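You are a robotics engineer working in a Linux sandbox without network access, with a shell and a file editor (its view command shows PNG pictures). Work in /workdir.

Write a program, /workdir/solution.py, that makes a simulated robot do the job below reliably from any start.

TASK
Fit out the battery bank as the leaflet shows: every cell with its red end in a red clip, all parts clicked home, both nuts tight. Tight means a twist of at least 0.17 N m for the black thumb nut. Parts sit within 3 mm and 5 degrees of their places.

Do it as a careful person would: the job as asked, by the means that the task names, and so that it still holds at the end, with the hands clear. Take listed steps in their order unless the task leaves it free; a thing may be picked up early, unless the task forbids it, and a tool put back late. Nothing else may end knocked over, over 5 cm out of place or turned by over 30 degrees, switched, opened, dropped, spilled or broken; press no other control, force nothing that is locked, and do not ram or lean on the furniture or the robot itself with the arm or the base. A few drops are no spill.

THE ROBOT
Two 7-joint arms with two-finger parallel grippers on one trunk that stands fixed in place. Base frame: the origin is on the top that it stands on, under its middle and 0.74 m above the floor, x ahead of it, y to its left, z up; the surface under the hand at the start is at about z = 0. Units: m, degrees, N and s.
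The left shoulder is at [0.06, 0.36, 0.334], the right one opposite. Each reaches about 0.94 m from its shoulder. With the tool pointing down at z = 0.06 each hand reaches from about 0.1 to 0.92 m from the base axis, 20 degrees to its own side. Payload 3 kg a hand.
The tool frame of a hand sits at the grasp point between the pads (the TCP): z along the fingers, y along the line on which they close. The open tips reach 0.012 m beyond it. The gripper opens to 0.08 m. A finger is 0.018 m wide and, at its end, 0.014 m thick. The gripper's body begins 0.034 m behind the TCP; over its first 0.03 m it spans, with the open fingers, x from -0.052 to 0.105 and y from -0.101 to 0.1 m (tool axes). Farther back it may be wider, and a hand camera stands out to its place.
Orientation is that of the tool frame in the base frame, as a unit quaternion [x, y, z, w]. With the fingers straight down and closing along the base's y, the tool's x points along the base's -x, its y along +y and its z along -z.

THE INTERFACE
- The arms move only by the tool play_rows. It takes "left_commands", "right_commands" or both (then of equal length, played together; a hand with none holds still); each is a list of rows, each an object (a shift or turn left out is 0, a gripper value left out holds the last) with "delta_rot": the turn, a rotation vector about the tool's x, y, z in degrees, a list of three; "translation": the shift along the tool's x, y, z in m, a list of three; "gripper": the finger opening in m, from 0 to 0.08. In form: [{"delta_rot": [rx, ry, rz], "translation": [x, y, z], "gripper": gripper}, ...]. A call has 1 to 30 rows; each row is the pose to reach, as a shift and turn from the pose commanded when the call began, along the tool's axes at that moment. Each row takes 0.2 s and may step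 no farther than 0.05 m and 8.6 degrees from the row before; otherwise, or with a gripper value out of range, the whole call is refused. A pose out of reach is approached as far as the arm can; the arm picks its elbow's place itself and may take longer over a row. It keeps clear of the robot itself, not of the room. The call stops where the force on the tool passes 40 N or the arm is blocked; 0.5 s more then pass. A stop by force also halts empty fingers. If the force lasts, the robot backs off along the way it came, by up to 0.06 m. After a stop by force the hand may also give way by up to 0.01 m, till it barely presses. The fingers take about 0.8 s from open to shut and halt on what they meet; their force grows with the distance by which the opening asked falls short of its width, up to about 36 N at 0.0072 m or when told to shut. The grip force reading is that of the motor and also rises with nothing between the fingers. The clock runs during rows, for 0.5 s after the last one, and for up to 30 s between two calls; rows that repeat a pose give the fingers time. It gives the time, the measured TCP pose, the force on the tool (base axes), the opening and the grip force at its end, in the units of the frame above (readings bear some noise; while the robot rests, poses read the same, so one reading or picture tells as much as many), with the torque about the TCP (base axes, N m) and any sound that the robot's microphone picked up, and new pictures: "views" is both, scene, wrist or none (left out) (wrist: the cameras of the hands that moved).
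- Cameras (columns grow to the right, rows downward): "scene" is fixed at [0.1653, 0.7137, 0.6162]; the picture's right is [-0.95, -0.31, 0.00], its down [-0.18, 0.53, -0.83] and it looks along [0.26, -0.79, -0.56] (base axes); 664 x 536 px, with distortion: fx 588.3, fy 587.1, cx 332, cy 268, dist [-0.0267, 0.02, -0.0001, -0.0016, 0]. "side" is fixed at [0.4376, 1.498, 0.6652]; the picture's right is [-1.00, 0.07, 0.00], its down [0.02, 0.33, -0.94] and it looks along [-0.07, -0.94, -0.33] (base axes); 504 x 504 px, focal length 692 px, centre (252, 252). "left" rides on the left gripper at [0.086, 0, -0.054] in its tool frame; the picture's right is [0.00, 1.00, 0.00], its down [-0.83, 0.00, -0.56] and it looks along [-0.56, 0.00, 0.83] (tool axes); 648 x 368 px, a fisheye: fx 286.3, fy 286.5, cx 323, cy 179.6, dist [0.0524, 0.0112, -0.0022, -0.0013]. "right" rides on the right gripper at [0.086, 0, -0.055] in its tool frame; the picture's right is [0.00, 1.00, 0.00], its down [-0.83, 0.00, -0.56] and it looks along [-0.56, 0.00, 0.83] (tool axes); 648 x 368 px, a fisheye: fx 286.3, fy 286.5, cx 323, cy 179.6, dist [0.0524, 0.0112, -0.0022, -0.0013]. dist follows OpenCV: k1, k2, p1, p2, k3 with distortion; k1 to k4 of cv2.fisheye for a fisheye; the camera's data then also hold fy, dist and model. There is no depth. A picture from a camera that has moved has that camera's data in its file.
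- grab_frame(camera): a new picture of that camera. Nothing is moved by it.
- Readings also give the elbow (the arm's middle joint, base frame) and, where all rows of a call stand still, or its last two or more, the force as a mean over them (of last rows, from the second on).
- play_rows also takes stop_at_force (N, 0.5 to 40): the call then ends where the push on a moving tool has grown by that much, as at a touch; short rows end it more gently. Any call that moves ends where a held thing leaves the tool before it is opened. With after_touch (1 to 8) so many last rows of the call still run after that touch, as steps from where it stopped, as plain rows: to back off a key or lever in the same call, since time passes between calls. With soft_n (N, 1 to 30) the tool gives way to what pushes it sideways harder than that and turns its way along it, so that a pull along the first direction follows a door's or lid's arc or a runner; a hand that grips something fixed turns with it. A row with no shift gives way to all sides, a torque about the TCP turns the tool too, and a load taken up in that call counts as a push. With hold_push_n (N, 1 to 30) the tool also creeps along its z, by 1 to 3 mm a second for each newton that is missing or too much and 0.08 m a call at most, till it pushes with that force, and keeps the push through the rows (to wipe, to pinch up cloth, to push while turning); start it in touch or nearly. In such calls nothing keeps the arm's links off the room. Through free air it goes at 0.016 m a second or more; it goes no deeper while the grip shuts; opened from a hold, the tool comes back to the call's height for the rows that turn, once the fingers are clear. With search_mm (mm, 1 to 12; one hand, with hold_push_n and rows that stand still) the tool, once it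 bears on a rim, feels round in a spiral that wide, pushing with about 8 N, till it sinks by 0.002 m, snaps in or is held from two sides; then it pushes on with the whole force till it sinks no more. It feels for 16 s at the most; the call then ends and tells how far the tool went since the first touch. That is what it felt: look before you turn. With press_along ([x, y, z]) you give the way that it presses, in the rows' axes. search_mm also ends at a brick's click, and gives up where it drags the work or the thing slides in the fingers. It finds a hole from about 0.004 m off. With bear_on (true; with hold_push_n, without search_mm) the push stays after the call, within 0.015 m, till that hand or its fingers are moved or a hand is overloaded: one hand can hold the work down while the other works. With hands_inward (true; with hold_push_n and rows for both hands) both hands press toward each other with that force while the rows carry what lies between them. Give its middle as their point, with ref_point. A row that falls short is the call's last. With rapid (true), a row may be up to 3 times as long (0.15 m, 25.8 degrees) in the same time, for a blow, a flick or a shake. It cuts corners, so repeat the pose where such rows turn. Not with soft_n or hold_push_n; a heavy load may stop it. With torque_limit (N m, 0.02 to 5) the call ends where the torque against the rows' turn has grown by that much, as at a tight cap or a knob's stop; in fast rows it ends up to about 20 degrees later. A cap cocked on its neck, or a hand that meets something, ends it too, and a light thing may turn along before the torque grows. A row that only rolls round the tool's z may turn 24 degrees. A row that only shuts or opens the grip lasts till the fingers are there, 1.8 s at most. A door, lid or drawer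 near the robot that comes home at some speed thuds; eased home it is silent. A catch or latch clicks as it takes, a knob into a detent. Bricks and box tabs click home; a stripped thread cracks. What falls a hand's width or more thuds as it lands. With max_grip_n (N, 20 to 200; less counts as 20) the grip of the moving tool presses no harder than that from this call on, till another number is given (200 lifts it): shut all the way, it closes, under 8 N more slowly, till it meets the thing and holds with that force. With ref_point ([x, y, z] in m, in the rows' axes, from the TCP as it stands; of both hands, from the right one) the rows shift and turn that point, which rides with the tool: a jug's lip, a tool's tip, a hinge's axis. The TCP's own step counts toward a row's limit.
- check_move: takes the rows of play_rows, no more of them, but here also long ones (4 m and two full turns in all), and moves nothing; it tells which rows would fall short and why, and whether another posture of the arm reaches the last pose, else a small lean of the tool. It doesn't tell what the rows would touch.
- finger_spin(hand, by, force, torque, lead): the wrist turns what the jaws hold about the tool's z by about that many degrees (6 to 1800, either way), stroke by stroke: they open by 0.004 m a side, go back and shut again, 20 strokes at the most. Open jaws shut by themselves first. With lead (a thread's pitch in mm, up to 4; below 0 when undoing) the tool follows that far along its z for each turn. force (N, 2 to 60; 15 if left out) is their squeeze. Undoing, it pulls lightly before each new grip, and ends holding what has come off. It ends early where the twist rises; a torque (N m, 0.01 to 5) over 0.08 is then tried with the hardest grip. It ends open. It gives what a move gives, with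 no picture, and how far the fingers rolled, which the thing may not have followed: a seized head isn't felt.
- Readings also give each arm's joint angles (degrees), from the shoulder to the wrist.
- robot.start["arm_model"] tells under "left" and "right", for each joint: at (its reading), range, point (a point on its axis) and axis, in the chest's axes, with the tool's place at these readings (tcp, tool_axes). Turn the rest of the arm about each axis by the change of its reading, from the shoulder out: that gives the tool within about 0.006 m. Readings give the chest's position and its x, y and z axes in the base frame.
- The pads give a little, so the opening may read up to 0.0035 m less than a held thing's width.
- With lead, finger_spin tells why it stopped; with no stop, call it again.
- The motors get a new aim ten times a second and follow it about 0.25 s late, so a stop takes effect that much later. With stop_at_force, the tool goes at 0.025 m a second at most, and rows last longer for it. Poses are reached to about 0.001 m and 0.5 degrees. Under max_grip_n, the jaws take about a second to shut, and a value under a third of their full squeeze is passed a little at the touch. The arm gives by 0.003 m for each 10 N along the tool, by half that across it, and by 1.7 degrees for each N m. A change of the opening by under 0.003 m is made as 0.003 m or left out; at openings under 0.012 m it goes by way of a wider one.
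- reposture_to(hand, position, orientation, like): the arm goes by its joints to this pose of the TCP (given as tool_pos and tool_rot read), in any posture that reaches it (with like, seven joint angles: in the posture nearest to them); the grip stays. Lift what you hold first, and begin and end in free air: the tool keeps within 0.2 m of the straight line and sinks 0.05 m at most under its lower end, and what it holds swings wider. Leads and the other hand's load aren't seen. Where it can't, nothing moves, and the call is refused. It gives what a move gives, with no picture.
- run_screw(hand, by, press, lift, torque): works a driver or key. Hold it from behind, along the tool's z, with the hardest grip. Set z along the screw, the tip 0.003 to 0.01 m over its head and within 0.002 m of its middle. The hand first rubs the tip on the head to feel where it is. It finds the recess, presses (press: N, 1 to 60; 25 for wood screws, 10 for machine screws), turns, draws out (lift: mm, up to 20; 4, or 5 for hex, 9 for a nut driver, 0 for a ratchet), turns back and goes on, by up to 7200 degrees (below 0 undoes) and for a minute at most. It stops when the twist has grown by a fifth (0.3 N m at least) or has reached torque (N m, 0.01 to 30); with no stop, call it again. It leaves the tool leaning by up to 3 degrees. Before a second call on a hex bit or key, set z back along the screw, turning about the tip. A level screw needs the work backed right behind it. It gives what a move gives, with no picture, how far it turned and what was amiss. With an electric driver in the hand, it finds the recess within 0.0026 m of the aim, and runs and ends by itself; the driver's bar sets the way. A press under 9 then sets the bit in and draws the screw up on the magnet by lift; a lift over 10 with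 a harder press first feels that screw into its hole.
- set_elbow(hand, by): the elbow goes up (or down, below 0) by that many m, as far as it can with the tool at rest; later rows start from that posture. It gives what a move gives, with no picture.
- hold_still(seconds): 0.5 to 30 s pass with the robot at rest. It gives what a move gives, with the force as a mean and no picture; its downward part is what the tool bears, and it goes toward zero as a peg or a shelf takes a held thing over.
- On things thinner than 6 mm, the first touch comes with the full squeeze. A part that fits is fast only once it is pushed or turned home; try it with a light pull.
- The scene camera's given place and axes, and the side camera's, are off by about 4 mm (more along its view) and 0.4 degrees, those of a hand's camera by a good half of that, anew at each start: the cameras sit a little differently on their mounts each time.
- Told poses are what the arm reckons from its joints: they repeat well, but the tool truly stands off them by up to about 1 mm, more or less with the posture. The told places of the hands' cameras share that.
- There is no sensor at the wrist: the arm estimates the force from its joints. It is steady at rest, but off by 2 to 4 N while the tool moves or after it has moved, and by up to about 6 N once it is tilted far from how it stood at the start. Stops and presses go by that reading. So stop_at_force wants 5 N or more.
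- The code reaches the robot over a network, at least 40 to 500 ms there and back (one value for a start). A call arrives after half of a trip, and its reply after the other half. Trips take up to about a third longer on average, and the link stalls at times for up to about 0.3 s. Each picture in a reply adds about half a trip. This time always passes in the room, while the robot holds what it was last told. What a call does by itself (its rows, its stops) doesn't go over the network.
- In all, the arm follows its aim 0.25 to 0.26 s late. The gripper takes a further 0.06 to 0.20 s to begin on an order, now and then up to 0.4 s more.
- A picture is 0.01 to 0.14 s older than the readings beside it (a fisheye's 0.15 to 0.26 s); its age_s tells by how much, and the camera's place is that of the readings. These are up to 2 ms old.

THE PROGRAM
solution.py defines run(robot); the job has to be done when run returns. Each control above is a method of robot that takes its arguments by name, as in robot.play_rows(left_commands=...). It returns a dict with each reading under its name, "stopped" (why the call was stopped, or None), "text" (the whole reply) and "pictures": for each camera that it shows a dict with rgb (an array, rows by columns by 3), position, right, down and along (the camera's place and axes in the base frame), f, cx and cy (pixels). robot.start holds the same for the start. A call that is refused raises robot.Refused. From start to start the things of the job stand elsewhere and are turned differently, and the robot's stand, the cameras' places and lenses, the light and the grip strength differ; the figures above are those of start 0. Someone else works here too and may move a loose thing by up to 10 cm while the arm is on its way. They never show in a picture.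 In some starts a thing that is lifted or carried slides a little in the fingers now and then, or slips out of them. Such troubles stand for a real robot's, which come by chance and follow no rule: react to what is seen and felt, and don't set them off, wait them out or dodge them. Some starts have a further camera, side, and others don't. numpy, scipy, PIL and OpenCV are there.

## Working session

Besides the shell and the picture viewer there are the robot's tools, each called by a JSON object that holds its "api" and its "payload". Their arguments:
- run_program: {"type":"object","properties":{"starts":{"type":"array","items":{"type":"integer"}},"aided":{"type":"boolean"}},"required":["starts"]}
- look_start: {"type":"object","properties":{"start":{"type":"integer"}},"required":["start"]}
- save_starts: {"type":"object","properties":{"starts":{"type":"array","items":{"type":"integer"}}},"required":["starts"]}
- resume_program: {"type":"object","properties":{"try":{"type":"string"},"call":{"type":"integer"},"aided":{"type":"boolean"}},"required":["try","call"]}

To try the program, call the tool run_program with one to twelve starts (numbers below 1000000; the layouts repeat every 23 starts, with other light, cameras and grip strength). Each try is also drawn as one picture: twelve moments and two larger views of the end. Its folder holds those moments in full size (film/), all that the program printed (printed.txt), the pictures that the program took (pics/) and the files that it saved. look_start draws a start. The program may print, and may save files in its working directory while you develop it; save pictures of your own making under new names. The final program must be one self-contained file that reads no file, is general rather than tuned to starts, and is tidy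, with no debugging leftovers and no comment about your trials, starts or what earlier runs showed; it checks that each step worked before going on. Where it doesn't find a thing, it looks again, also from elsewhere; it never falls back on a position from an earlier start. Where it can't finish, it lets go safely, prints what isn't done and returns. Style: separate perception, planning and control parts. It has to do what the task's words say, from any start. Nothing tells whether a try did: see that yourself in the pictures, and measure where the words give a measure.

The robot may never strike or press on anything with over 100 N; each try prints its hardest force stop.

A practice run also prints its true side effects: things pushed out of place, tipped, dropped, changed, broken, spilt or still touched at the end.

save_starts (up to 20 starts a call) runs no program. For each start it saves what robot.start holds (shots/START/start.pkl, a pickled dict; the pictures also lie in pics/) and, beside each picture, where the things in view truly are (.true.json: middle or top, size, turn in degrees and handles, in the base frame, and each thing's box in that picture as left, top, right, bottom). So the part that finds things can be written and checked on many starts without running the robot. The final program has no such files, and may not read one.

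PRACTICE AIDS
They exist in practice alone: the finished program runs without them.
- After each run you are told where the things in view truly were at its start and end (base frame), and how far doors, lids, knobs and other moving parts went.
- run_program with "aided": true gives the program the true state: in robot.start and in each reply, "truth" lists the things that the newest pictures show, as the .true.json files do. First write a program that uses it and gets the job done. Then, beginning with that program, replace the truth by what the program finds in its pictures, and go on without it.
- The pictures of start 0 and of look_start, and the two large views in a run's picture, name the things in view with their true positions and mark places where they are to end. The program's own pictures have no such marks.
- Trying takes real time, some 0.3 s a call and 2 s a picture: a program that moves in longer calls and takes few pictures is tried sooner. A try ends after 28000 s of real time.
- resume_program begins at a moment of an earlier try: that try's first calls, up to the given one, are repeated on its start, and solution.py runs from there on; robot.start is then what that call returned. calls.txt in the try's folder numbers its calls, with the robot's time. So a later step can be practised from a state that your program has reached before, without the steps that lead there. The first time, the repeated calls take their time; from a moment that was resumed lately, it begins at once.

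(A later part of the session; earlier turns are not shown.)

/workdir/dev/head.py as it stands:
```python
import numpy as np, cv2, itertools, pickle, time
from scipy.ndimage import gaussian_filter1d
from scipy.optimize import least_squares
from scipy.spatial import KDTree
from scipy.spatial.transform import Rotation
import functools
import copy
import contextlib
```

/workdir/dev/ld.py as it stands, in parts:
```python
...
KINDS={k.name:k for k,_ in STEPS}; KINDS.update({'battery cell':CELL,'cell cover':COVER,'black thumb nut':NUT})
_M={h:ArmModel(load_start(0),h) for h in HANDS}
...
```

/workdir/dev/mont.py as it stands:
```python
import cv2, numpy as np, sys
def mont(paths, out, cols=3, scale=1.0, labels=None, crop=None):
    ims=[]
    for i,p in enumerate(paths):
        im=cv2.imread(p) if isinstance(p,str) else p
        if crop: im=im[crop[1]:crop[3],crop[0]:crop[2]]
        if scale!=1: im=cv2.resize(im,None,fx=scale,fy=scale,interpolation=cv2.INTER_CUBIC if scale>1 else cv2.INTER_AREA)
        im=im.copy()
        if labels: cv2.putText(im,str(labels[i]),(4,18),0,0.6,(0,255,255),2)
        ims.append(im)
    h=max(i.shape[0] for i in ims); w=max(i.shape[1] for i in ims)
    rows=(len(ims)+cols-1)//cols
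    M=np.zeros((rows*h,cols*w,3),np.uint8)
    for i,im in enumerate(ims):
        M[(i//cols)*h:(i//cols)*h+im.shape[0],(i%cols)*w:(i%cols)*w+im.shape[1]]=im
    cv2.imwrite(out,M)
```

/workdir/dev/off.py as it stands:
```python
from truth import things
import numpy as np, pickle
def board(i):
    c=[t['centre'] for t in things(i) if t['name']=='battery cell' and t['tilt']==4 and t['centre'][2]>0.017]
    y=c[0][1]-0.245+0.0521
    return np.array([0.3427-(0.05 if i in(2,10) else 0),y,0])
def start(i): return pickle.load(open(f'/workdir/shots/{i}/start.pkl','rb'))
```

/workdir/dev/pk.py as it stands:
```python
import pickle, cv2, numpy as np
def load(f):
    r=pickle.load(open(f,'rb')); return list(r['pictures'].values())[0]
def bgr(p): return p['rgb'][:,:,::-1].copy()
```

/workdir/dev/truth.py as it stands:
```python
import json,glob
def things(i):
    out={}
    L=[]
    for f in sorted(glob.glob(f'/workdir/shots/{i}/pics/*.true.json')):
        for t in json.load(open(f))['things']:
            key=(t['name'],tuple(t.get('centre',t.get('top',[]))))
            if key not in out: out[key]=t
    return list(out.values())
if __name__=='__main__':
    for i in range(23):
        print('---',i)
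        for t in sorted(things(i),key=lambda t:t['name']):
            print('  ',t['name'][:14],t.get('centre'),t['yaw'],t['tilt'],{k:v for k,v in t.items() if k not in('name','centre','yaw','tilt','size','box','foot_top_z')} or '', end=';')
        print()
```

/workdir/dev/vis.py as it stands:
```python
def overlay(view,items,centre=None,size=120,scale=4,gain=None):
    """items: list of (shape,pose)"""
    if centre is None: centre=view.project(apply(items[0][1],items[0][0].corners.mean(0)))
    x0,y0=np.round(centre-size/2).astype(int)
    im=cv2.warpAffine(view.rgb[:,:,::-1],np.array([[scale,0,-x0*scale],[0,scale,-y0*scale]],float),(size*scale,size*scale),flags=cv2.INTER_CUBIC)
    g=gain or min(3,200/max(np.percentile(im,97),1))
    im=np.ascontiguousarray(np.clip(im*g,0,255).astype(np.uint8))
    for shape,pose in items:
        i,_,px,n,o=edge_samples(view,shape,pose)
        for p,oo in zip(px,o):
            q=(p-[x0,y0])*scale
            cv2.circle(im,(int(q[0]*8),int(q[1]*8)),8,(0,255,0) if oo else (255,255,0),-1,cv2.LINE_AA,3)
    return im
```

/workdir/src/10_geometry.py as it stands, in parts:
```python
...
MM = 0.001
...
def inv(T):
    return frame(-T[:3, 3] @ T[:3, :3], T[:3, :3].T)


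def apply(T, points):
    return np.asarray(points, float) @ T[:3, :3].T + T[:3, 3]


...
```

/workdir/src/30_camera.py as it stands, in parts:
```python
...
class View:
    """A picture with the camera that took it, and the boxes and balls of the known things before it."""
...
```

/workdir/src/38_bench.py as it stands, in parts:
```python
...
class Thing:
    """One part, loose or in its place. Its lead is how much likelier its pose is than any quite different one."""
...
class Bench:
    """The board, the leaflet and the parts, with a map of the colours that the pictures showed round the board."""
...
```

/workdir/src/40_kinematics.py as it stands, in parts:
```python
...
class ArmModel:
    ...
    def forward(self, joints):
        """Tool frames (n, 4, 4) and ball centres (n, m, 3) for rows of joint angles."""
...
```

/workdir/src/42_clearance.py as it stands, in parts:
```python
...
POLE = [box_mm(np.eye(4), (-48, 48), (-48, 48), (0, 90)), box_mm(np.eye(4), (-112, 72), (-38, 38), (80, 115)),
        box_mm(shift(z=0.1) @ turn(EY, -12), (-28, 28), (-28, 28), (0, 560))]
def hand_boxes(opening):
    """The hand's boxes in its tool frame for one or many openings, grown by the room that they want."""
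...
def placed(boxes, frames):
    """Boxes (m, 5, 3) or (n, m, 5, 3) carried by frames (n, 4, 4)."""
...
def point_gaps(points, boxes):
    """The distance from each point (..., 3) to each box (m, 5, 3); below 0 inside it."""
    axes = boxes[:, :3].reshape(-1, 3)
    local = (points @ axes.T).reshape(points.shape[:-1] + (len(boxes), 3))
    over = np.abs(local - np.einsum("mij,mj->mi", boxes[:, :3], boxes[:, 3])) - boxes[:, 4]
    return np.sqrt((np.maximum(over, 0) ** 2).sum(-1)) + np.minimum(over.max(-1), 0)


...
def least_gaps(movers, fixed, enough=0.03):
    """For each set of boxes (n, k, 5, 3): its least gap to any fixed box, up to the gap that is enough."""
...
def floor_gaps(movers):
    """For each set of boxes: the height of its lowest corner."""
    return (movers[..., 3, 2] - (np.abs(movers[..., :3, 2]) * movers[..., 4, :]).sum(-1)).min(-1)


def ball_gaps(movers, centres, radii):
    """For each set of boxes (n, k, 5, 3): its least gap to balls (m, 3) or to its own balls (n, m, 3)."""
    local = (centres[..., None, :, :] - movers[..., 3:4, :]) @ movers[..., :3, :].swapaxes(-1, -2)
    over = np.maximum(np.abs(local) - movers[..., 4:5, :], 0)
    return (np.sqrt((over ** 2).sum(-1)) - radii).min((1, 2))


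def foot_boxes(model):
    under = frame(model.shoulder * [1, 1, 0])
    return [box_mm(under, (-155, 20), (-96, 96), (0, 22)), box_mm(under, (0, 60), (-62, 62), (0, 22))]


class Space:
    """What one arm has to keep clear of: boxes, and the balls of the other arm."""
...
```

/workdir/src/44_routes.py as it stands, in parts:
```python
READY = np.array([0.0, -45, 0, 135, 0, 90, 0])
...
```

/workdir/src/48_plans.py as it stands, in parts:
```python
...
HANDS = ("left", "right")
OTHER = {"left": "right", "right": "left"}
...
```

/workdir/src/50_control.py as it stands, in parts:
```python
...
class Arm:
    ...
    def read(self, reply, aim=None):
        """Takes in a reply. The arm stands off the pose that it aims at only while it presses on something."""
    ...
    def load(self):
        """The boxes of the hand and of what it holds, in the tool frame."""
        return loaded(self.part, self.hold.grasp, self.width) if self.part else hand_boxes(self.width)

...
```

{"api": "run_program", "payload": {"starts": [16], "aided": true}}

```text
start 16: the program ran to its end; ended at 1286 s after 817 calls; force stops 3, the hardest at 60 N; side effects: none; picture: runs/017_start16/film.png
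truly, at the start (base frame, m): cell cover middle [0.494, -0.036, 0.011], turned -72.0 degrees; yellow fuse middle [0.298, -0.471, 0.005], turned 31.0 degrees; green fuse middle [0.128, -0.173, 0.005], turned 175.0 degrees; orange fuse middle [0.161, -0.432, 0.005], turned -9.0 degrees; blue fuse middle [0.549, -0.308, 0.005], turned -11.0 degrees; black relay middle [0.191, -0.303, 0.014], turned 74.0 degrees; purple relay middle [0.167, -0.24, 0.014], turned 111.0 degrees; volt meter middle [0.518, -0.432, 0.013], turned 95.0 degrees; charging module middle [0.236, -0.517, 0.015], turned 103.0 degrees; isolator link middle [0.125, -0.114, 0.008], turned 63.0 degrees; battery cell middle [0.159, 0.121, 0.011], turned -151.0 degrees; battery cell middle [0.3, 0.145, 0.018], turned 90.0 degrees; battery cell middle [0.34, 0.145, 0.018], turned -90.0 degrees; battery cell middle [0.378, 0.145, 0.018], turned -90.0 degrees; battery cell middle [0.416, 0.145, 0.018], turned 90.0 degrees; battery cell middle [0.454, 0.145, 0.018], turned -90.0 degrees
truly, at the end (base frame, m): cell cover middle [0.494, -0.036, 0.011], turned -72.0 degrees; yellow fuse middle [0.259, 0.003, 0.042], turned 95.0 degrees; green fuse middle [0.261, -0.013, 0.03], turned -89.0 degrees; orange fuse middle [0.161, -0.432, 0.005], turned -9.0 degrees; blue fuse middle [0.257, -0.058, 0.032], turned -90.0 degrees; black relay middle [0.191, -0.303, 0.014], turned 74.0 degrees; purple relay middle [0.375, -0.235, 0.034], turned -89.0 degrees; volt meter middle [0.317, -0.21, 0.03], turned -90.0 degrees; charging module middle [0.261, -0.201, 0.041], turned -94.0 degrees; isolator link middle [0.257, -0.112, 0.036], turned 90.0 degrees; battery cell middle [0.159, 0.121, 0.011], turned -151.0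 degrees; battery cell middle [0.3, 0.145, 0.018], turned 90.0 degrees; battery cell middle [0.34, 0.145, 0.018], turned -90.0 degrees; battery cell middle [0.378, 0.145, 0.018], turned -90.0 degrees; battery cell middle [0.416, 0.145, 0.018], turned 90.0 degrees; battery cell middle [0.454, 0.145, 0.018], turned -90.0 degrees
black relay: the left arm has no way to where it is needed
black relay: the right arm has no way to where it is needed
black relay: the left arm has no way to where it is needed
black relay: the left arm has no way to where it is needed
black relay: the left arm has no way to where it is needed
black relay: the right arm has no way to where it is needed
black relay: the left arm has no way to where it is needed
black relay: the right arm has no way to where it is needed
the black relay could not be put in its place
purple relay: the left arm has no way to where it is needed
green fuse: the right arm has no way to where it is needed
green fuse: the right arm has no way to where it is needed
green fuse: the green fuse could not be brought to its place as it was held
green fuse: the green fuse did not find its way in
green fuse: the green fuse did not find its way in
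green fuse: the green fuse did not find its way in
green fuse: the green fuse did not find its way in
green fuse: the green fuse did not find its way in
the green fuse could not be put in its place
orange fuse: the right arm has no way to where it is needed
orange fuse: the right hand did not come to rest on the orange fuse
orange fuse: the right arm has no way to where it is needed
orange fuse: no hand gets at the orange fuse
orange fuse: the right arm has no way to where it is needed
orange fuse: the right arm has no way to where it is needed
orange fuse: the right arm has no way to where it is needed
orange fuse: the right arm has no way to where it is needed
the orange fuse could not be put in its place
isolator link: the right arm has no way to where it is needed
9:FAIL 10:118 11:58 12:73 13:100 14:FAIL 15:FAIL 16:96 17:90 | t 1286 pics 147 cpu 187
```

```bash
cd /workdir; grep -n "=== step" runs/017_start16/log.txt; sed -n 1,75p runs/017_start16/log.txt | cut -c1-230
```

```text
22:=== step 9 black relay call 36 t 53
227:=== step 10 purple relay call 240 t 337
304:=== step 11 volt meter call 315 t 455
340:=== step 12 charging module call 349 t 513
372:=== step 13 yellow fuse call 380 t 586
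435:=== step 14 green fuse call 431 t 686
569:=== step 15 orange fuse call 552 t 880
731:=== step 16 blue fuse call 711 t 1097
791:=== step 17 isolator link call 768 t 1193
  #1 2 repo l  p [366.8 359.7 491.2] f [-0.2  0.7  0.5] w 80.0 [ -1 -45   0 135   0  90  39] 
  #2 4 repo r  p [ 366.7 -359.7  490.9] f [ 0.9  1.2 -0.4] w 80.0 [  0 -45   0 135   0  90 -10] 
  #3 6 repo l  p [290.3 285.1 485.8] f [-0.8  1.  -0.1] w 80.0 [ 17 -33   1 126   0 121   9] 
  #5 7 repo r  p [ 290.4 -285.9  485.7] f [ 1.5 -1.1 -0.6] w 80.0 [ 17 -33   1 126   0 121  10] 
  #7 10 repo r  p [  20.6 -315.3  491.4] f [-0.8  1.8 -1.3] w 80.0 [  0 -45   0 135   0  90  10] 
  #8 12 repo l  p [-66.3  57.6 211.9] f [-0.4 -0.1 -1.1] w 80.0 [ 26 -10  39 147 -18  50 -69] 
  #10 14 repo l  p [ -0.9  -3.1 135.2] f [ 1.7 -0.3 -0.7] w 80.0 [  29   17   34  132  -53   52 -105] 
  #12 19 repo l  p [ -6.8 -49.  129.6] f [-1.1  1.  -0.9] w 80.0 [ 38  20  21 124 -12  46  55] 
  #14 22 repo l  p [ 50.1   8.3 148.9] f [-1.7  0.6  0.1] w 80.0 [  3  14  42 142 -29  14  -9] 
  #16 24 repo l  p [ 23.6 404.6 491.4] f [0.7 2.2 0.5] w 80.0 [  0 -45   0 135   0  90  -9] 
  #17 27 repo r  p [-19.1  13.4 229.1] f [-0.9  0.5  0. ] w 80.0 [ 24 -15  32 151 -13  41 -45] 
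  #19 31 repo r  p [ 35.7  40.4 116.1] f [-0.1  1.1  0.7] w 80.0 [ 31  15  14 135  14  41  79] 
  #21 32 repo r  p [ 84.1 -15.5 111.9] f [ 0.8  2.3 -0.3] w 80.0 [ 24  12  13 142  48  28  98] 
  #23 35 repo r  p [-13.8 -16.4 150.1] f [ 0.2  1.6 -0.2] w 80.0 [ 18  -3  31 152  -8  36  43] 
  #25 39 repo r  p [-189.8  153.4  244.3] f [ 0.5 -0.4 -0.5] w 80.0 [ 42 -11  36 145  27  37  78] 
  #27 42 repo r  p [145.9  95.3 231.9] f [0.4 1.1 0.3] w 80.0 [ 19   9  25 133  33  16 107] 
  #29 45 repo r  p [-155.7  -33.8  218.3] f [ 0.4  0.6 -1.4] w 80.0 [ 35 -14  25 149  14  76  19] 
  #31 48 repo r  p [ 118.2 -116.2  236.3] f [-0.8  0.6 -1.1] w 80.0 [ 22  -4  10 138 -21  58 -41] 
  #33 50 repo r  p [ -55.9 -404.2  240.5] f [1.5 0.9 0.6] w 80.0 [ -8 -24 -12 156  -6  82 -25] 
  #35 53 repo r  p [ 155.8 -416.8  227.3] f [-1.7  0.2 -1.9] w 80.0 [ 13  -8 -19 146 -48  45 -41] 
bearings [343.3 -47.8  -0. ] 16s [('cell', (-183, 169, 12), 1.0), ('cell', (-4, 195, 18), 0.8), ('cell', (34, 194, 19), 1.0), ('cell', (-43, 195, 17), 0.9), ('cell', (111, 192, 19), 0.6), ('cell', (73, 193, 20), 0.9), ('orange fus
=== step 9 black relay call 36 t 53
  #37 66 repo r  p [ -71.  -216.4  100.4] f [ 1.1 -0.8 -0.4] w 80.0 [ 18  -2  16 162 -18  56 -37] 
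  #39 70 repo r  p [-126.4 -177.3  111.4] f [ 0.3 -0.2 -1.6] w 80.0 [ 27  -3  26 163 -16  62  27] 
  #41 73 repo r  p [ -82.  -310.9  126.3] f [-0.1  1.8  0.5] w 80.0 [ -5  -3  -9 162  18  69 -26] 
inspect black relay [-152.5 -259.    14. ] -> black relay [-152.8 -260.    15. ] cr 0.87 lead 171 err [ 1.6 -0.5  0.9] tilt 89/90 6.0s view 42
plan black relay 352 [('l', 28, 44, 16), ('r', 28, 38, 0)] 0.3s
  #43 79 repo r  p [  22.9 -311.8  492. ] f [ 0.1  0.2 -0.7] w 80.0 [  0 -45   0 135   0  90 -25] 
  #44 81 play l {'grip': 44.0} p [ 24.8 407.6 491.2] f [-1.6  0.4  0.5] w 44.2  {"left joints allow a turn about the tool's z of": [280.0, -200.0]}
  #45 83 repo l  p [143.8  55.3 345.7] f [-1.3  0.9  1.3] w 44.2 [ 30  -3  10 121   1  55 -21] 
  #46 REFUSED reposture_to left it found no way there; nothing moved [ 65.  39.  14. 108.   1.  21. -33.]
  #47 REFUSED reposture_to left it found no way there; nothing moved [ 65.  39.  14. 108.   1.  21. -33.]
  #48 85 repo l  p [184.3 172.1 307.8] f [-1.1 -0.3 -0.5] w 44.2 [ 23  -2   5 124  -5  59  -6] 
  #49 REFUSED reposture_to left it found no way there; nothing moved [ 65.  39.  14. 108.   1.  21. -33.]
  #50 86 repo l  p [ 89.1  87.9 221.8] f [-1.2  0.4 -1.9] w 44.2 [ 30   3  12 131  -2  55 -21] 
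  #51 REFUSED reposture_to left it found no way there; nothing moved [ 65.  39.  14. 108.   1.  21. -33.]
  #52 88 repo l  p [142.2  57.5 200.5] f [-2.4  0.7 -0.3] w 44.2 [ 33  10   7 128  -6  39 -26] 
  #53 REFUSED reposture_to left it found no way there; nothing moved [ 65.  39.  14. 108.   1.  21. -33.]
  #54 90 repo l  p [120.9  71.6 165.4] f [-1.2 -0.1  0.4] w 44.2 [ 32   9   7 137  -3  28 -29] 
  #55 REFUSED reposture_to left it found no way there; nothing moved [ 65.  39.  14. 108.   1.  21. -33.]
  #56 91 repo l  p [  11.1 -174.9  181.7] f [-1.9  0.2 -0.5] w 44.2 [ 54  24   8 114   9  29 -38] 
  #57 REFUSED reposture_to left it found no way there; nothing moved [ 65.  39.  14. 108.   1.  21. -33.]
  #58 93 repo l  p [ -66.1 -192.6   91.6] f [-0.1  0.3  0.2] w 44.2 [ 64  32   6 117  10  17 -52] 
  #59 REFUSED reposture_to left it found no way there; nothing moved [ 65.  39.  14. 108.   1.  21. -33.]
TROUBLE the left arm has no way to where it is needed
  #60 94 repo l  p [-169.8 -219.2  139.9] f [0.  1.1 2.8] w 44.2 [ 77  26   0 127 -14  -2 -67] 
  #62 98 repo l  p [ -50.  -232.2  199.1] f [-1.9  0.2  0.6] w 44.2 [  54   26   17  112  -21   24 -116] 
  #63 100 repo l  p [ -94.5 -243.7   88.9] f [-1.2  0.5  0.8] w 44.2 [  34   54   44   93  -26   51 -193] 
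  #65 104 repo l  p [-117.9 -213.5  117.5] f [ 0.7  0.3 -0.5] w 44.2 [  40   45   23  103 -114  -17 -201] 
inspect black relay [-152.8 -260.    15. ] -> black relay [-153.7 -259.7   13.7] cr 1.06 lead 283 err [ 0.8 -0.2 -0.4] tilt 90/90 4.7s view 66
plan black relay 336 [('r', 28, 44, 15), ('l', 28, 38, 0)] 0.5s
  #67 111 repo l  p [281.4 109.8 406.1] f [-1.4 -0.1 -1.4] w 44.2 [  20    0   11  119  -57   36 -123] 
  #68 114 repo l  p [ 24.2 406.9 490.6] f [-0.9 -0.3 -0.4] w 44.2 [  1 -45   0 135   0  90 -45] 
  #69 115 play r {'grip': 44.0} p [  23.3 -311.5  491.7] f [ 1.1  1.1 -0.1] w 44.2  {"right joints allow a turn about the tool's z of": [220.0, -260.0]}
  #70 117 repo r  p [143.6 -83.  305.4] f [-0.3  2.4  1.3] w 44.2 [ 18 -17   5 149  79  35 -15] 
  #71 REFUSED reposture_to right it found no way there; nothing moved [ 39.  11.   7. 164. 157. -20.  -5.]
  #72 REFUSED reposture_to right it found no way there; nothing moved [ 39.  11.   7. 164. 157. -20.  -5.]
  #73 120 repo r  p [ 57.3   6.3 268.8] f [1.1 3.3 0.7] w 44.2 [ 35 -14  16 149 120   6   2] 
  #74 REFUSED reposture_to right it found no way there; nothing moved [ 39.  11.   7. 164. 157. -20.  -5.]
  #75 121 repo r  p [-34.1 -36.2 163.3] f [ 1.3  1.4 -0.3] w 44.2 [ 33  -7  29 156 126  -2 -17] 
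  #76 REFUSED reposture_to right it found no way there; nothing moved [ 39.  11.   7. 164. 157. -20.  -5.]
  #77 123 repo r  p [-70.6 -81.3 110.4] f [0.7 2.  0.7] w 44.2 [ 35  -7  21 166 118  12  -2] 
  #78 REFUSED reposture_to right it found no way there; nothing moved [ 39.  11.   7. 164. 157. -20.  -5.]
  #79 124 repo r  p [-118.6   23.1  137.5] f [ 1.   2.1 -0.4] w 44.2 [ 41  -7  27 161 116  18   0] 
  #80 REFUSED reposture_to right it found no way there; nothing moved [ 39.  11.   7. 164. 157. -20.  -5.]
  #81 125 repo r  p [ -55.2 -120.7   90.5] f [ 0.8  2.4 -0.2] w 44.2 [ 30  -1  20 164 130   6 -15] 
  #82 REFUSED reposture_to right it found no way there; nothing moved [ 39.  11.   7. 164. 157. -20.  -5.]
  #83 128 repo r  p [-45.6  17.5 229.9] f [0.  2.5 0. ] w 44.2 [ 45 -18  18 156 135   6 -19] 
  #84 REFUSED reposture_to right it found no way there; nothing moved [ 39.  11.   7. 164. 157. -20.  -5.]
TROUBLE the right arm has no way to where it is needed
  #85 133 repo r  p [-119.7 -201.7  124.7] f [-0.8  0.8 -1.6] w 44.2 [ 22  -7  15 163  -1  66 -81] 
  #87 136 repo r  p [  84.9 -129.1  221.9] f [-0.3  1.6 -0.6] w 44.2 [  8 -19  18 160  66  29 -81] 
  #88 REFUSED reposture_to right it found no way there; nothing moved [-21.  13.  65. 162. 147. -25. -77.]
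  #89 REFUSED reposture_to right it found no way there; nothing moved [-21.  13.  65. 162. 147. -25. -77.]
  #90 138 repo r  p [ 120.2 -243.6  223.9] f [0.  2.9 0.1] w 44.2 [ -6 -19  23 162  83  16 -92] 
```

```bash
cd /workdir/dev; cat > r1.py <<'E'
from ld import *
from ld import _M
import re
def parse(path):
    q={h:READY for h in HANDS}; w={h:0.08 for h in HANDS}; out=[]
    for l in open(path):
        m=re.match(r'  #(\d+) \d+ (repo|play) (.) .* w ([\d.-]+) (\[[^\]]*\])?',l)
        if m:
            h='left' if m[3]=='l' else 'right'; w[h]=max(float(m[4]),0)*MM
            if m[2]=='repo':
                q[h]=np.array(m[5][1:-1].split(),float); out.append((int(m[1]),h,1,q[h],q[OTHER[h]],w[h]))
        m=re.match(r'  #(\d+) REFUSED reposture_to (\w+) .*\[(.*)\]',l)
        if m: out.append((int(m[1]),m[2],0,np.array(m[3].split(),float),q[OTHER[m[2]]],w[m[2]]))
    return out
def feats(h,q,qo,w):
    m,mo=_M[h],_M[OTHER[h]]; T,b=m.forward(q); To,bo=mo.forward(qo); R=m.RADIUS; L=m.LINK
    hand=placed(hand_boxes(w),T)
    f={}
    f['hand-own']=ball_gaps(hand,b[:,L<=2],R[L<=2])[0]
    f['hand-fore']=ball_gaps(hand,b[:,Space.BEHIND_WRIST&(L>2)],R[Space.BEHIND_WRIST&(L>2)])[0]
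    f['hand-other']=ball_gaps(hand,bo,R)[0]
    f['hand-foot']=least_gaps(hand,np.array(foot_boxes(m)+foot_boxes(mo)),0.2)[0]
    f['hand-pole']=least_gaps(hand,np.array(POLE),0.2)[0]
    D=np.linalg.norm(b[0][:,None]-b[0][None],axis=-1)-R[:,None]-R
    f['link-own']=D[L<=2][:,L>=5].min()
    f['link-other']=(np.linalg.norm(b[0][:,None]-bo[0][None],axis=-1)-R[:,None]-R).min()
    f['link-pole']=(point_gaps(b[0],np.array(POLE)).min(1)-R).min()
    f['low']=(b[0][:,2]-R)[L>=3].min()
    f['hlow']=floor_gaps(hand)[0]
    return f
if __name__=='__main__':
    R=[r for p in sys.argv[1:] for r in parse(p)]; seen=set(); first=True
    for ok in (0,1):
        for n,h,o,q,qo,w in R:
            if o!=ok or (h,tuple(q)) in seen: continue
            seen.add((h,tuple(q))); f=feats(h,q,qo,w)
            if first: print(list(f)); first=False
            if not ok or min(list(f.values())[:8])<0.034: print('OK ' if ok else 'REF',n,h[0],q.astype(int),(np.array(list(f.values()))*1000).round().astype(int))
E
python r1.py ../runs/017_start16/log.txt
```

```text
['hand-own', 'hand-fore', 'hand-other', 'hand-foot', 'hand-pole', 'link-own', 'link-other', 'link-pole', 'low', 'hlow']
REF 46 l [ 65  39  14 108   1  21 -33] [486 148  11  54 171 181  14 117 158  64]
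REF 71 r [ 39  11   7 164 157 -20  -5] [ 11 146 463  54 169  36 391 203 155  61]
REF 88 r [-21  13  65 162 147 -25 -77] [ 21 146 438  83 152  49 382 226 175  75]
REF 109 l [  38   48   34  112  -48    5 -179] [476 160  30  62 150 177  77 100 141  60]
REF 132 l [  25   61   57  104  -67   40 -172] [474 168  20  60 173 186  47 143 156  62]
REF 154 l [ 67  39  12 107   0  22 -30] [489 148   5  56 163 182  11 110 160  66]
REF 181 r [  92   20  -61  162 -159  -21  118] [ 21 145 465  60 174  40 366 162 156  62]
REF 203 l [  51   43   27  108  -26   23 -193] [495 154  16  47 172 181  41 124 147  53]
REF 227 r [ 44  10   3 165 156 -19  -3] [  8 146 464  55 167  33 390 201 156  62]
REF 251 l [  74   33   -1  117 -100    1  -76] [442 152  20  48 118 170  69 101 140  59]
REF 265 l [  35   33   42  121  -40   39 -121] [410 165  39  86 139 165  42  98 185  88]
REF 368 r [-23 -17  24 121 124 -25 -85] [350 148 624 200 200 165 464 217 480 435]
REF 369 r [-23  -5  75 160 153   4 -72] [106 151 374 119 127  38 345 196 156  80]
REF 409 r [ -46  -41   84  152  113   73 -128] [214 151 324 200 200 110 322  40 233 132]
REF 443 r [ 145   19  -68  162 -154  -11 -123] [ 27 164 331  62  25  30 283  85 147  52]
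REF 464 r [ 127   14  -88  165 -140  -18 -129] [ 18 159 370  75  88  21 390 157 173  77]
REF 466 r [ 150   21  -71  163 -153  -10 -123] [ 23 164 336  56  30  26 286  75 145  51]
REF 566 r [   9   16  -44  165 -162  -18  -43] [  9 146 584  42 200  36 459 211 146  52]
REF 601 r [-32  12  15 166 158 -17  14] [ 11 152 583  41 200  42 470 236 147  52]
REF 630 r [-36  13  18 165 158 -18  12] [ 14 151 585  42 200  46 473 240 146  52]
REF 651 r [  11   16  -45  165 -162  -17  -42] [ 12 146 585  40 200  35 459 211 145  51]
REF 672 r [-37  11  18 166 159 -16  10] [ 15 152 585  41 200  44 474 240 148  53]
REF 698 r [   9   15  -44  165 -162  -17  -43] [ 14 146 586  42 200  37 459 211 147  52]
REF 730 l [ -40   41   61  141 -105  -17   27] [214 154 326 200 200 132 411 240 183 130]
OK  123 l [  35   44   44  110  -11   25 -116] [455 167  28  95 175 179  40 162 192  95]
OK  129 l [  28   65   64   90  -65   67 -177] [503 155  21  86 200 198  43 198 193  96]
OK  134 l [  21   47   63  102  -68   46 -183] [465 158  26 196 200 188  38 191 280 198]
OK  146 l [  34   56   46   92  -15   46 -196] [512 146  26  97 200 197  61 216 167  70]
OK  171 l [  39   51   41   95  -33   41 -200] [500 145  29  94 200 194  43 193 178  81]
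OK  219 l [ 58  33  17 109  -6  33  46] [468 156  32 110 154 180  30 147 196 102]
OK  222 l [ 49  34  30 116 -17  26 -77] [435 146  34  80 132 171  38 106 188  88]
OK  248 l [ 68  29  11 124   3  10  75] [423 163  28  78  93 160  54  76 161  76]
OK  279 l [ 50  27  26 131 -69  11 -53] [353 151  28  76  38 149  47  70 168  68]
OK  281 l [  30   34   47  130  -70   24 -158] [361 174  23  83  62 151  61  71 166  73]
OK  286 l [  17   55   60  126 -138   41  -72] [415 139  32  58 106 157  93  56 124  63]
OK  307 r [ -74   17   84  163  -50   22 -124] [192 172 455 200 200  34 470 240 177  81]
OK  353 l [70 61 10 64 55 28 43] [549 157  41 106 200 209  30  80 144  80]
OK  454 r [ 156   22  -91  162 -148  -24  -64] [ 64 144 326  76  34  29 307 113 184  88]
OK  459 r [148 -51 -87 160 -48  89 -99] [ 82 103 311 130  31  56 208  53 155  87]
OK  463 r [ 139    6  -78  164 -148  -12 -120] [ 31 163 318  75  40  22 327 123 168  71]
OK  477 r [ 136   15  -81  162 -141  -24  -87] [ 61 149 321  77  30  42 339 137 181  83]
OK  479 r [ 143  -10 -111  165 -136  -22  -20] [ 43 144 317 100  77  25 335 154 198 101]
OK  553 l [63 48 11 80 37 62 23] [484 140  31 115 200 204  64 124 168 100]
OK  559 l [  45   79   56   53  -22   65 -201] [533 130  33 105 200 208  81 184 157  60]
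OK  587 r [ 67  21 -86 173  28  58 -23] [  6 134 623  50 200  39 413 239 119  59]
OK  593 r [  96   22 -123  165   17   78  -86] [ 25 108 623 136 200  82 412 207 157  93]
OK  616 r [-76 -40 104 166  33  70 -23] [ 32 125 526  80 200  79 309  78 119  58]
OK  624 r [ -97  -73   88  166   48   97 -129] [ 33 132 628 129 200  76 250  98 162  95]
OK  629 r [-38   5  20 166 152 -20   6] [ 26 148 606  63 200  45 475 240 171  74]
OK  769 l [ 44  20  36 136  -6  36 -56] [302 144 110  95  29 141  65  34 171  79]
OK  775 l [  78   24  -12  125 -144  -25 -140] [254 152 130 156  25 159 171  92 170  80]
OK  789 l [  30   38   53  127  -49   54 -179] [337 159  52  54  17 156  10  38 148  53]
```

```bash
cd /workdir/dev; cat > r2.py <<'E'
from r1 import *
from ld import _M
R=[r for p in sys.argv[1:] for r in parse(p)]; seen=set()
for ok in (0,1):
    for n,h,o,q,qo,w in R:
        if o!=ok or (h,tuple(q)) in seen: continue
        seen.add((h,tuple(q))); m,mo=_M[h],_M[OTHER[h]]; T,b=m.forward(q); To,bo=mo.forward(qo); L=m.LINK
        C=np.r_[b[0][L<=2],bo[0]]; Rr=np.r_[m.RADIUS[L<=2],m.RADIUS]
        hand=placed(hand_boxes(w),T)[0]; G=point_gaps(C,hand)-Rr[:,None]
        if G.min()<0.04:
            j,k=np.unravel_index(G.argmin(),G.shape); loc=apply(inv(T[0]),C[j])*1000
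            print('OK ' if ok else 'REF',n,h[0],'ball',j%16 if j<16 else 'o%d'%(j-16),'pieces',(G.min(0)[:5]*1000).round().astype(int),int(G.min(0)[5:].min()*1000),'ball in tool',loc.round().astype(int),'w',round(w*1000))
E
python r2.py ../runs/017_start16/log.txt; sed -n 227,372p ../runs/017_start16/log.txt | grep -v "repo\|REFUSED" | cut -c1-250 | sed 's/{".*turn about.*}//'
```

```text
REF 46 l ball o2 pieces [ 11  13  34 123  99] 37 ball in tool [ -98 -104  -12] w 44
REF 71 r ball 2 pieces [ 11  11  37 125 101] 40 ball in tool [ -98 -109  -18] w 44
REF 88 r ball 4 pieces [ 26  21 120  73  83] 73 ball in tool [  99 -156  -41] w 44
REF 109 l ball o2 pieces [ 30  36 110  46  64] 57 ball in tool [107 126  10] w 44
REF 132 l ball o2 pieces [ 20  20 101  32  46] 51 ball in tool [108 114 -16] w 44
REF 154 l ball o2 pieces [  5   6  35 120  97] 36 ball in tool [ -92 -108  -15] w 44
REF 181 r ball 2 pieces [ 21  21 100  25  36] 50 ball in tool [108 112 -15] w 44
REF 203 l ball o2 pieces [17 16 93 23 37] 43 ball in tool [108 105 -26] w 44
REF 227 r ball 2 pieces [  9   8  37 124 100] 40 ball in tool [ -97 -110  -21] w 44
REF 251 l ball o2 pieces [ 20  26 104  53  67] 53 ball in tool [ 94 135   5] w 44
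REF 265 l ball o5 pieces [ 40  39 128 126 130] 98 ball in tool [  30  204 -102] w 44
REF 443 r ball 1 pieces [ 27  28 116 108 118] 85 ball in tool [  48 -193  -26] w 40
REF 464 r ball 6 pieces [ 30  18  98 136 115] 88 ball in tool [ -43 -171 -149] w 40
REF 466 r ball 1 pieces [ 23  24 112 101 113] 82 ball in tool [  53 -188  -31] w 40
REF 566 r ball 2 pieces [ 26  25   9 121  92] 28 ball in tool [-116  -54  -23] w 45
REF 601 r ball 2 pieces [ 27  26  11 123  93] 31 ball in tool [-119  -55  -26] w 45
REF 630 r ball 2 pieces [ 29  29  14 125  96] 33 ball in tool [-120  -57  -24] w 45
REF 651 r ball 2 pieces [ 28  28  12 124  94] 32 ball in tool [-120  -55  -26] w 45
REF 672 r ball 2 pieces [ 30  29  15 128  97] 37 ball in tool [-122  -58  -29] w 45
REF 698 r ball 2 pieces [ 31  30  14 127  97] 35 ball in tool [-122  -55  -25] w 45
OK  102 r ball 4 pieces [ 39  37 127  50  67] 78 ball in tool [129 132 -49] w 44
OK  123 l ball o5 pieces [ 28  28  41 135 110] 45 ball in tool [-115  103  -13] w 44
OK  129 l ball o5 pieces [ 27  21 122  76  84] 81 ball in tool [ 97 158 -96] w 44
OK  134 l ball o11 pieces [ 58  26 125  56  73] 105 ball in tool [  93  151 -151] w 44
OK  146 l ball o4 pieces [ 26  33 116 101 114] 69 ball in tool [ 53 172  18] w 44
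OK  171 l ball o4 pieces [ 33  29 124  68  80] 76 ball in tool [110 150 -34] w 44
OK  194 r ball 4 pieces [ 78  69 148  36  64] 99 ball in tool [ 170 -102  -37] w 44
OK  217 l ball o4 pieces [ 35  38 129 117 127] 90 ball in tool [ 48 197 -18] w 44
OK  219 l ball o5 pieces [ 34  32 131  86  98] 87 ball in tool [  99 -172  -56] w 44
OK  222 l ball o4 pieces [ 45  42  34 149 114] 60 ball in tool [-134   73  -21] w 44
OK  248 l ball o5 pieces [ 30  28 114  41  58] 65 ball in tool [ 119 -134  -57] w 44
OK  279 l ball o4 pieces [ 28  35 107 135 130] 77 ball in tool [-25 192 -13] w 44
OK  281 l ball o4 pieces [106 104 162  23  58] 111 ball in tool [198  -4 -25] w 44
OK  284 l ball o4 pieces [102  81 164  36  69] 121 ball in tool [191  81 -28] w 44
OK  286 l ball o2 pieces [ 32  42 110  64  84] 60 ball in tool [ 86 141  32] w 44
OK  355 l ball o6 pieces [119 111 180  40  73] 142 ball in tool [213 -45 -52] w 36
OK  463 r ball 6 pieces [ 40  31 107 148 127] 101 ball in tool [ -49 -173 -167] w 40
OK  474 r ball 6 pieces [ 56  39 133  62  75] 102 ball in tool [ 115 -137 -160] w 40
OK  485 l ball o1 pieces [ 38  39 135 111 119] 91 ball in tool [  69 -194   -2] w 45
OK  553 l ball o5 pieces [ 47  50 108  31  56] 47 ball in tool [120 -74  37] w 60
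OK  556 l ball o7 pieces [ 36  36  67 158 134] 69 ball in tool [-98 168 -19] w 60
OK  559 l ball o4 pieces [ 33  44 105 134 131] 63 ball in tool [-29 176  30] w 60
OK  587 r ball 5 pieces [60 71 99  6 41] 38 ball in tool [172  10  -3] w 0
OK  593 r ball 7 pieces [ 25  36 116 102 118] 85 ball in tool [ 37 179   6] w 0
OK  616 r ball 5 pieces [ 81  94 117  32  67] 55 ball in tool [177   8  31] w 45
OK  624 r ball 11 pieces [ 35  33 108 117 125] 62 ball in tool [  0 197 -83] w 45
OK  629 r ball 4 pieces [ 27  26  48 144 116] 58 ball in tool [-122 -109  -55] w 45
=== step 10 purple relay call 240 t 337
inspect purple relay [-173.9 -197.6   14.8] -> purple relay [-174.3 -196.4   13.2] cr 1.00 lead 229 err [ 0.8 -0.1 -0.8] tilt 90/90 3.3s view 249
plan purple relay 294 [('l', 28, 44, 30), ('r', 28, 38, 0)] 0.5s
TROUBLE the left arm has no way to where it is needed
inspect purple relay [-174.3 -196.4   13.2] -> purple relay [-175.1 -196.6   14.4] cr 0.97 lead 187 err [-0.  -0.4  0.4] tilt 90/90 3.6s view 285
plan purple relay 296 [('l', 28, 44, 45), ('r', 28, 38, 0)] 0.4s
last look purple relay view 287 [ 0.8 -0.4  0.4] 1.1 deg err [ 0.6 -0.8  0.8] tilt 90/90
  #288 398 play l {'stop_at_force': 8, 'n': 6, 'd': array([-34.6,  -1.5,  34.7])} p [-180.4 -184.4   29.9] f [-2.1 -0.2  2.2] w 44.2  
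  #289 400 play l {'grip': 0.0} p [-180.4 -184.4   30. ] f [-2.2 -0.3  2. ] w 27.2  
  #290 402 play l {'n': 7, 'd': array([ 35.5,   0.4, -35.2])} p [-180.6 -183.7   79.9] f [-1.4  0.3  0.5] w 27.2  
plan purple relay 1 [('l', 28, None, False), ('r', 28, 38, 0)] 0.1s
held purple relay view 293 [-0.3  0.4 -0.3 -0.2 -0.5 -0.1] cr 1.16 err [0.2 0.4 1.2] tilt 68/68 0.0s
  #294 413 play r {'grip': 39.0} p [  23.2 -311.7  491.4] f [-0.6  1.3 -1. ] w 39.0  
last look purple relay view 296 [-0.4  0.4 -1.2] 0.5 deg err [-0.2  0.7  0. ] tilt 68/68
  #297 419 play r {'stop_at_force': 8, 'n': 6, 'd': array([ 1.1, -1. , 49.9])} p [106.3  36.8 194.1] f [-1.1  1.6  0.2] w 39.0  
  #298 420 play r {'grip': 0.0} p [106.2  36.8 193.9] f [-1.   1.4  0.2] w 27.2  
  #299 421 play l {'grip': 39.0} p [106.   64.9 199.1] f [-0.5  0.8  2.4] w 39.0  
  #300 423 play l {'n': 6, 'd': array([ -0.1,   0.1, -50. ])} p [106.1 111.6 217.2] f [ 0.7 -0.4 -0.6] w 39.0  
plan purple relay 1 [('r', 28, None, False), ('r', 28, 38, 0)] 0.0s
held purple relay view 308 [-0.2 -0.6  0.5  0.3 -2.4 -0.3] cr 0.92 err [-2.4  0.3 -1.8] tilt 2/1 0.0s
  #309 442 play r {'stop_at_force': 8, 'n': 3, 'd': array([ 0.5,  0.5, 26.2])} p [  32.9 -186.    66.4] f [-0.1  1.  -0.9] w 27.2  
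  #310 444 play r {'stop_at_force': 8, 'n': 9, 'd': array([-0.9,  0.5, 15.4])} p [  33.  -185.9   61. ] f [-1.9  0.7  0.5] w 27.2  {'stopped': "stopped in row 5 (right hand): the force on the tool changed by as much as was asked; the commanded pose n
  #311 450 play r {'hold_push_n': 10, 'search_mm': 4.0, 'n': 3, 'd': array([0., 0., 0.])} p [  30.5 -187.1   54.9] f [-1.   1.4  3.3] w 27.2  {'stopped': 'stopped in row 3 (right hand): it sank and bears again, or is held from two sides; the commande
  #312 452 play r {'stop_at_force': 24, 'n': 9, 'd': array([-0.6, -0. , 15.9])} p [  30.2 -187.2   50.3] f [-0.5 -0.1  0.5] w 27.2  {'stopped': "stopped in row 7 (right hand): the force on the tool changed by as much as was asked; the commanded pose 
  #313 453 play r {'grip': 38.0} p [  30.2 -187.2   50.3] f [-0.7  0.1 -0.2] w 38.4  
  #314 455 play r {'n': 5, 'd': array([  1.8,  -0.1, -40. ])} p [  30.6 -187.4   89.9] f [ 0.3  1.1 -1.4] w 38.4  
confirm purple relay view 315 [-0.6 -0.2 -2.3  0.3 -0.9  0.4] err [0.9 0.7 1. ] tilt 0/0 snap
=== step 11 volt meter call 315 t 455
inspect volt meter [ 179.8 -385.7   13.8] -> volt meter [ 179.3 -384.7   12.3] cr 1.25 lead 311 err [ 0.9 -0.4 -0.8] tilt 89/90 2.6s view 321
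plan volt meter 158 [('r', 48, 64, 16), ('l', 26, 36, 0)] 0.3s
  #322 466 play r {'grip': 64.0} p [ 188.7 -357.8   97.5] f [ 0.1 -0.5 -1.1] w 64.3  
last look volt meter view 324 [-0.1 -0.1  0.3] 0.9 deg err [ 0.8 -0.5 -0.4] tilt 89/90
  #325 471 play r {'stop_at_force': 8, 'n': 6, 'd': array([13.6,  0.5, 47.9])} p [ 176.5 -384.3   24.8] f [-0.1  1.6  0.8] w 64.3  
  #326 473 play r {'grip': 0.0} p [ 176.4 -384.2   24.8] f [-0.1  1.6  0.9] w 47.4  
  #327 475 play r {'n': 7, 'd': array([-14.5,  -0.2, -47.8])} p [ 176.2 -384.3   74.1] f [ 0.4  2.1 -1.1] w 47.4  
plan volt meter 1 [('r', 48, None, False), ('l', 26, 36, 0)] 0.1s
held volt meter view 331 [ 0.4  0.  -0.4 -0.1  2.   0. ] cr -0.01 err [-1.   0.   0.2] tilt 54/54 0.0s
  #332 482 play l {'grip': 37.0} p [ 24.4 406.4 491.3] f [0.6 0.7 0. ] w 36.2  
last look volt meter view 334 [ 0.9 -0.8 -0.2] 3.3 deg err [ 0.  -0.7 -0.2] tilt 56/54
  #335 488 play l {'stop_at_force': 8, 'n': 7, 'd': array([-2. ,  0.9, 51. ])} p [ 38.7  60.  199.3] f [-0.5  0.   1.7] w 36.2  
  #336 490 play l {'grip': 0.0} p [ 38.6  60.1 199.2] f [-0.3 -0.1  2. ] w 25.0  
  #337 490 play r {'grip': 59.0} p [ 37.7  38.8 197.7] f [ 1.1  3.  -0.5] w 59.2  
  #338 492 play r {'n': 6, 'd': array([ -0.,  -0., -50.])} p [ 37.1  -0.6 228.4] f [ 1.   3.1 -0.4] w 59.2  
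plan volt meter 1 [('l', 26, None, False), ('l', 26, 36, 0)] 0.0s
held volt meter view 343 [-0.2  0.6 -0.8 -0.7 -0.5  0.3] cr -0.16 err [ 0.4  0.  -0.7] tilt 1/3 0.0s
  #344 506 play l {'stop_at_force': 8, 'n': 3, 'd': array([-0.3, -1.1, 28.3])} p [ -25.4 -161.9   64.7] f [ 0.3 -1.2 -1.6] w 25.0  
  #345 508 play l {'stop_at_force': 8, 'n': 8, 'd': array([ 0.2,  0.7, 14.1])} p [ -26.4 -163.    58.9] f [-1.4 -1.7  0.1] w 25.0  {'stopped': "stopped in row 6 (left hand): the force on the tool changed by as much as was asked; the commanded pose no
  #346 510 play l {'stop_at_force': 24, 'n': 12, 'd': array([-0.3,  0.2, 20.3])} p [ -27.1 -161.9   50.9] f [-2.1  0.6 -0.1] w 25.0  {'stopped': "stopped in row 11 (left hand): the force on the tool changed by as much as was asked; the commanded pose
  #347 512 play l {'grip': 36.0} p [ -26.1 -162.5   51.8] f [-1.  -0.7  0.1] w 35.8  
  #348 513 play l {'n': 5, 'd': array([  0.3,  -0.7, -40. ])} p [ -25.8 -162.8   92.1] f [ 0.5  0.1 -0.7] w 35.8  
confirm volt meter view 349 [-0.6 -0.3 -0.5  0.   0.   0.2] err [0.8 0.1 1. ] tilt 0/0 snap
=== step 12 charging module call 349 t 513
inspect charging module [-108.1 -469.9   18.5] -> charging module [-108.5 -469.2   20.3] cr 1.28 lead 558 err [ 0.4 -0.4  0.3] tilt 2/0 3.7s view 356
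plan charging module 792 [('r', 40, 56, 2), ('r', 40, 50, 0)] 0.3s
  #359 535 play r {'grip': 56.0} p [  23.2 -311.4  491.9] f [ 0.1  0.4 -0.8] w 56.3  
last look charging module view 363 [ 0.7 -0.2 -1.3] 4.1 deg err [ 0.8 -0.7 -1. ] tilt 6/0
  #364 547 play r {'stop_at_force': 8, 'n': 6, 'd': array([-2.5, -0.8, 51.1])} p [-109.  -468.4   28.4] f [-0.5  0.1  0.6] w 56.3  
  #365 548 play r {'grip': 0.0} p [-109.  -468.5   28.3] f [-0.4  0.2  0.5] w 39.4  
  #366 550 play r {'n': 7, 'd': array([  4.9,   0.5, -49.8])} p [-109.4 -468.8   78.2] f [-0.5  0.8 -1.4] w 39.4  
plan charging module 1 [('r', 40, None, False), ('r', 40, 50, 0)] 0.0s
held charging module view 372 [-0.  -0.2 -0.   0.   3.9  0. ] cr 0.18 err [-3.1 -2.3 -0.6] tilt 4/6 0.0s
  #373 562 play r {'stop_at_force': 8, 'n': 3, 'd': array([ 0.1,  1.3, 27.3])} p [ -85.4 -160.6   59.6] f [-0.4  1.1 -0.4] w 39.4  
  #374 564 play r {'stop_at_force': 8, 'n': 9, 'd': array([ 1. , -0.6, 15.1])} p [ -85.3 -160.2   54.9] f [-0.7  1.5  2.7] w 39.4  {'stopped': "stopped in row 5 (right hand): the force on the tool changed by as much as was asked; the commanded pose n
  #375 581 play r {'hold_push_n': 10, 'search_mm': 4.0, 'n': 3, 'd': array([0., 0., 0.])} p [ -85.5 -153.    52.8] f [-0.1  2.1 16.7] w 39.4  {"right joints allow a turn about the tool's z of": [230.0, -180.0], 'the right tool went since the first to
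  #376 582 play r {'stop_at_force': 24, 'n': 12, 'd': array([ 1.5,  0.2, 20.3])} p [ -85.7 -153.2   51.3] f [-1.8  1.5  3.8] w 39.0  {'stopped': 'stopped in row 4 (right hand): the force on the tool passed its limit at 40 N (the readings are from aft
  #377 583 play r {'stop_at_force': 32, 'n': 11, 'd': array([ 1.4,  0.1, 18.8])} p [ -86.  -153.2   51.3] f [-1.  3.  5.] w 39.4  {'stopped': 'stopped in row 4 (right hand): the force on the tool passed its limit at 60 N (the readings are from after 
  #378 584 play r {'grip': 50.0} p [ -86.  -153.2   52.1] f [-1.3  0.7 -0.6] w 50.2  
  #379 586 play r {'n': 5, 'd': array([ -3.5,  -0.4, -39.8])} p [ -86.1 -153.6   91.8] f [ 0.2  0.9 -0.6] w 50.2  
confirm charging module view 380 [-1.1 -0.3  1.7  0.1  0.7  1.7] err [-3.2 -9.1 -9. ] tilt 0/0 
=== step 13 yellow fuse call 380 t 586
```

```bash
cd /workdir/dev; ls ../runs/017_start16/pics | sed -n '9,14p'; cat > rv.py <<'E'
from ld import *
from ld import _M
import json,os
exec(open('/workdir/dev/vis.py').read())
class Run:
    def __init__(s,name):
        s.dir=glob.glob(f'/workdir/runs/{name}')[0]; s.meta,s.rec=pickle.load(open(s.dir+'/rec.pkl','rb'))
        files=sorted(f for f in os.listdir(s.dir+'/pics') if f.endswith('.png') and not f.startswith('000_'))
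        s.files=dict(zip(sorted(s.meta),sorted(files,key=lambda f:int(f.split('_')[0]))))
    def view(s,n):
        m=s.meta[n]; f=s.dir+'/pics/'+s.files[n]; p=json.load(open(f[:-4]+'.json')); p['rgb']=cv2.imread(f)[:,:,::-1]
        V=View(p,m['hand']); assert np.abs(V.told-m['told']).max()<2e-3,(n,f)
        V.pose=m['pose']; V.hands=list(np.float64(m['hands'])); V.balls=np.float64(m['balls']); V.boxes=np.float64(m['boxes']); V.tones=m['tones']; V.tool=m['tool']; V.truth=m['truth']; V.call=n
        return V
    def state(s,call):
        return [r[3] for r in s.rec if r[0]=='state' and r[2]<=call][-1]
    def bench(s,call):
        st=s.state(call); b=Bench(st['board'],POLE+foot_boxes(_M['left'])+foot_boxes(_M['right'])); b.leaflet=st['leaflet']
        b.loose=[Thing(KINDS[n],T,c,0,i) for n,T,c,i in st['loose']]; b.seated=[Thing(KINDS[n],T) for n,T in st['seated']]; return b
E
cat > v3.py <<'E'
from rv import *
R=Run(sys.argv[1]); want=[int(x) for x in sys.argv[2].split(',')]; ims=[];L=[]
for n in want:
    r=[r for r in R.rec if r[0] in('held','last','seen') and r[2]==n]
    V=R.view(n)
    if r: r=r[0]; ims.append(overlay(V,[(KINDS[r[1]].shape,r[-1])],size=int(sys.argv[3]) if len(sys.argv)>3 else 190,scale=2)); L.append(f'{n} {r[0]}')
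    else: ims.append(cv2.resize(V.rgb[:,:,::-1].astype(np.uint8),(380,216))); L.append(n)
mont(ims,'../view/a.png',cols=4,labels=L)
E
python v3.py 017_start16 287,293,296,308,324,331,334,343,363,372,380,315
```

```text
005_left.json
005_left.png
007_right.json
007_right.png
011_left.json
011_left.png
```

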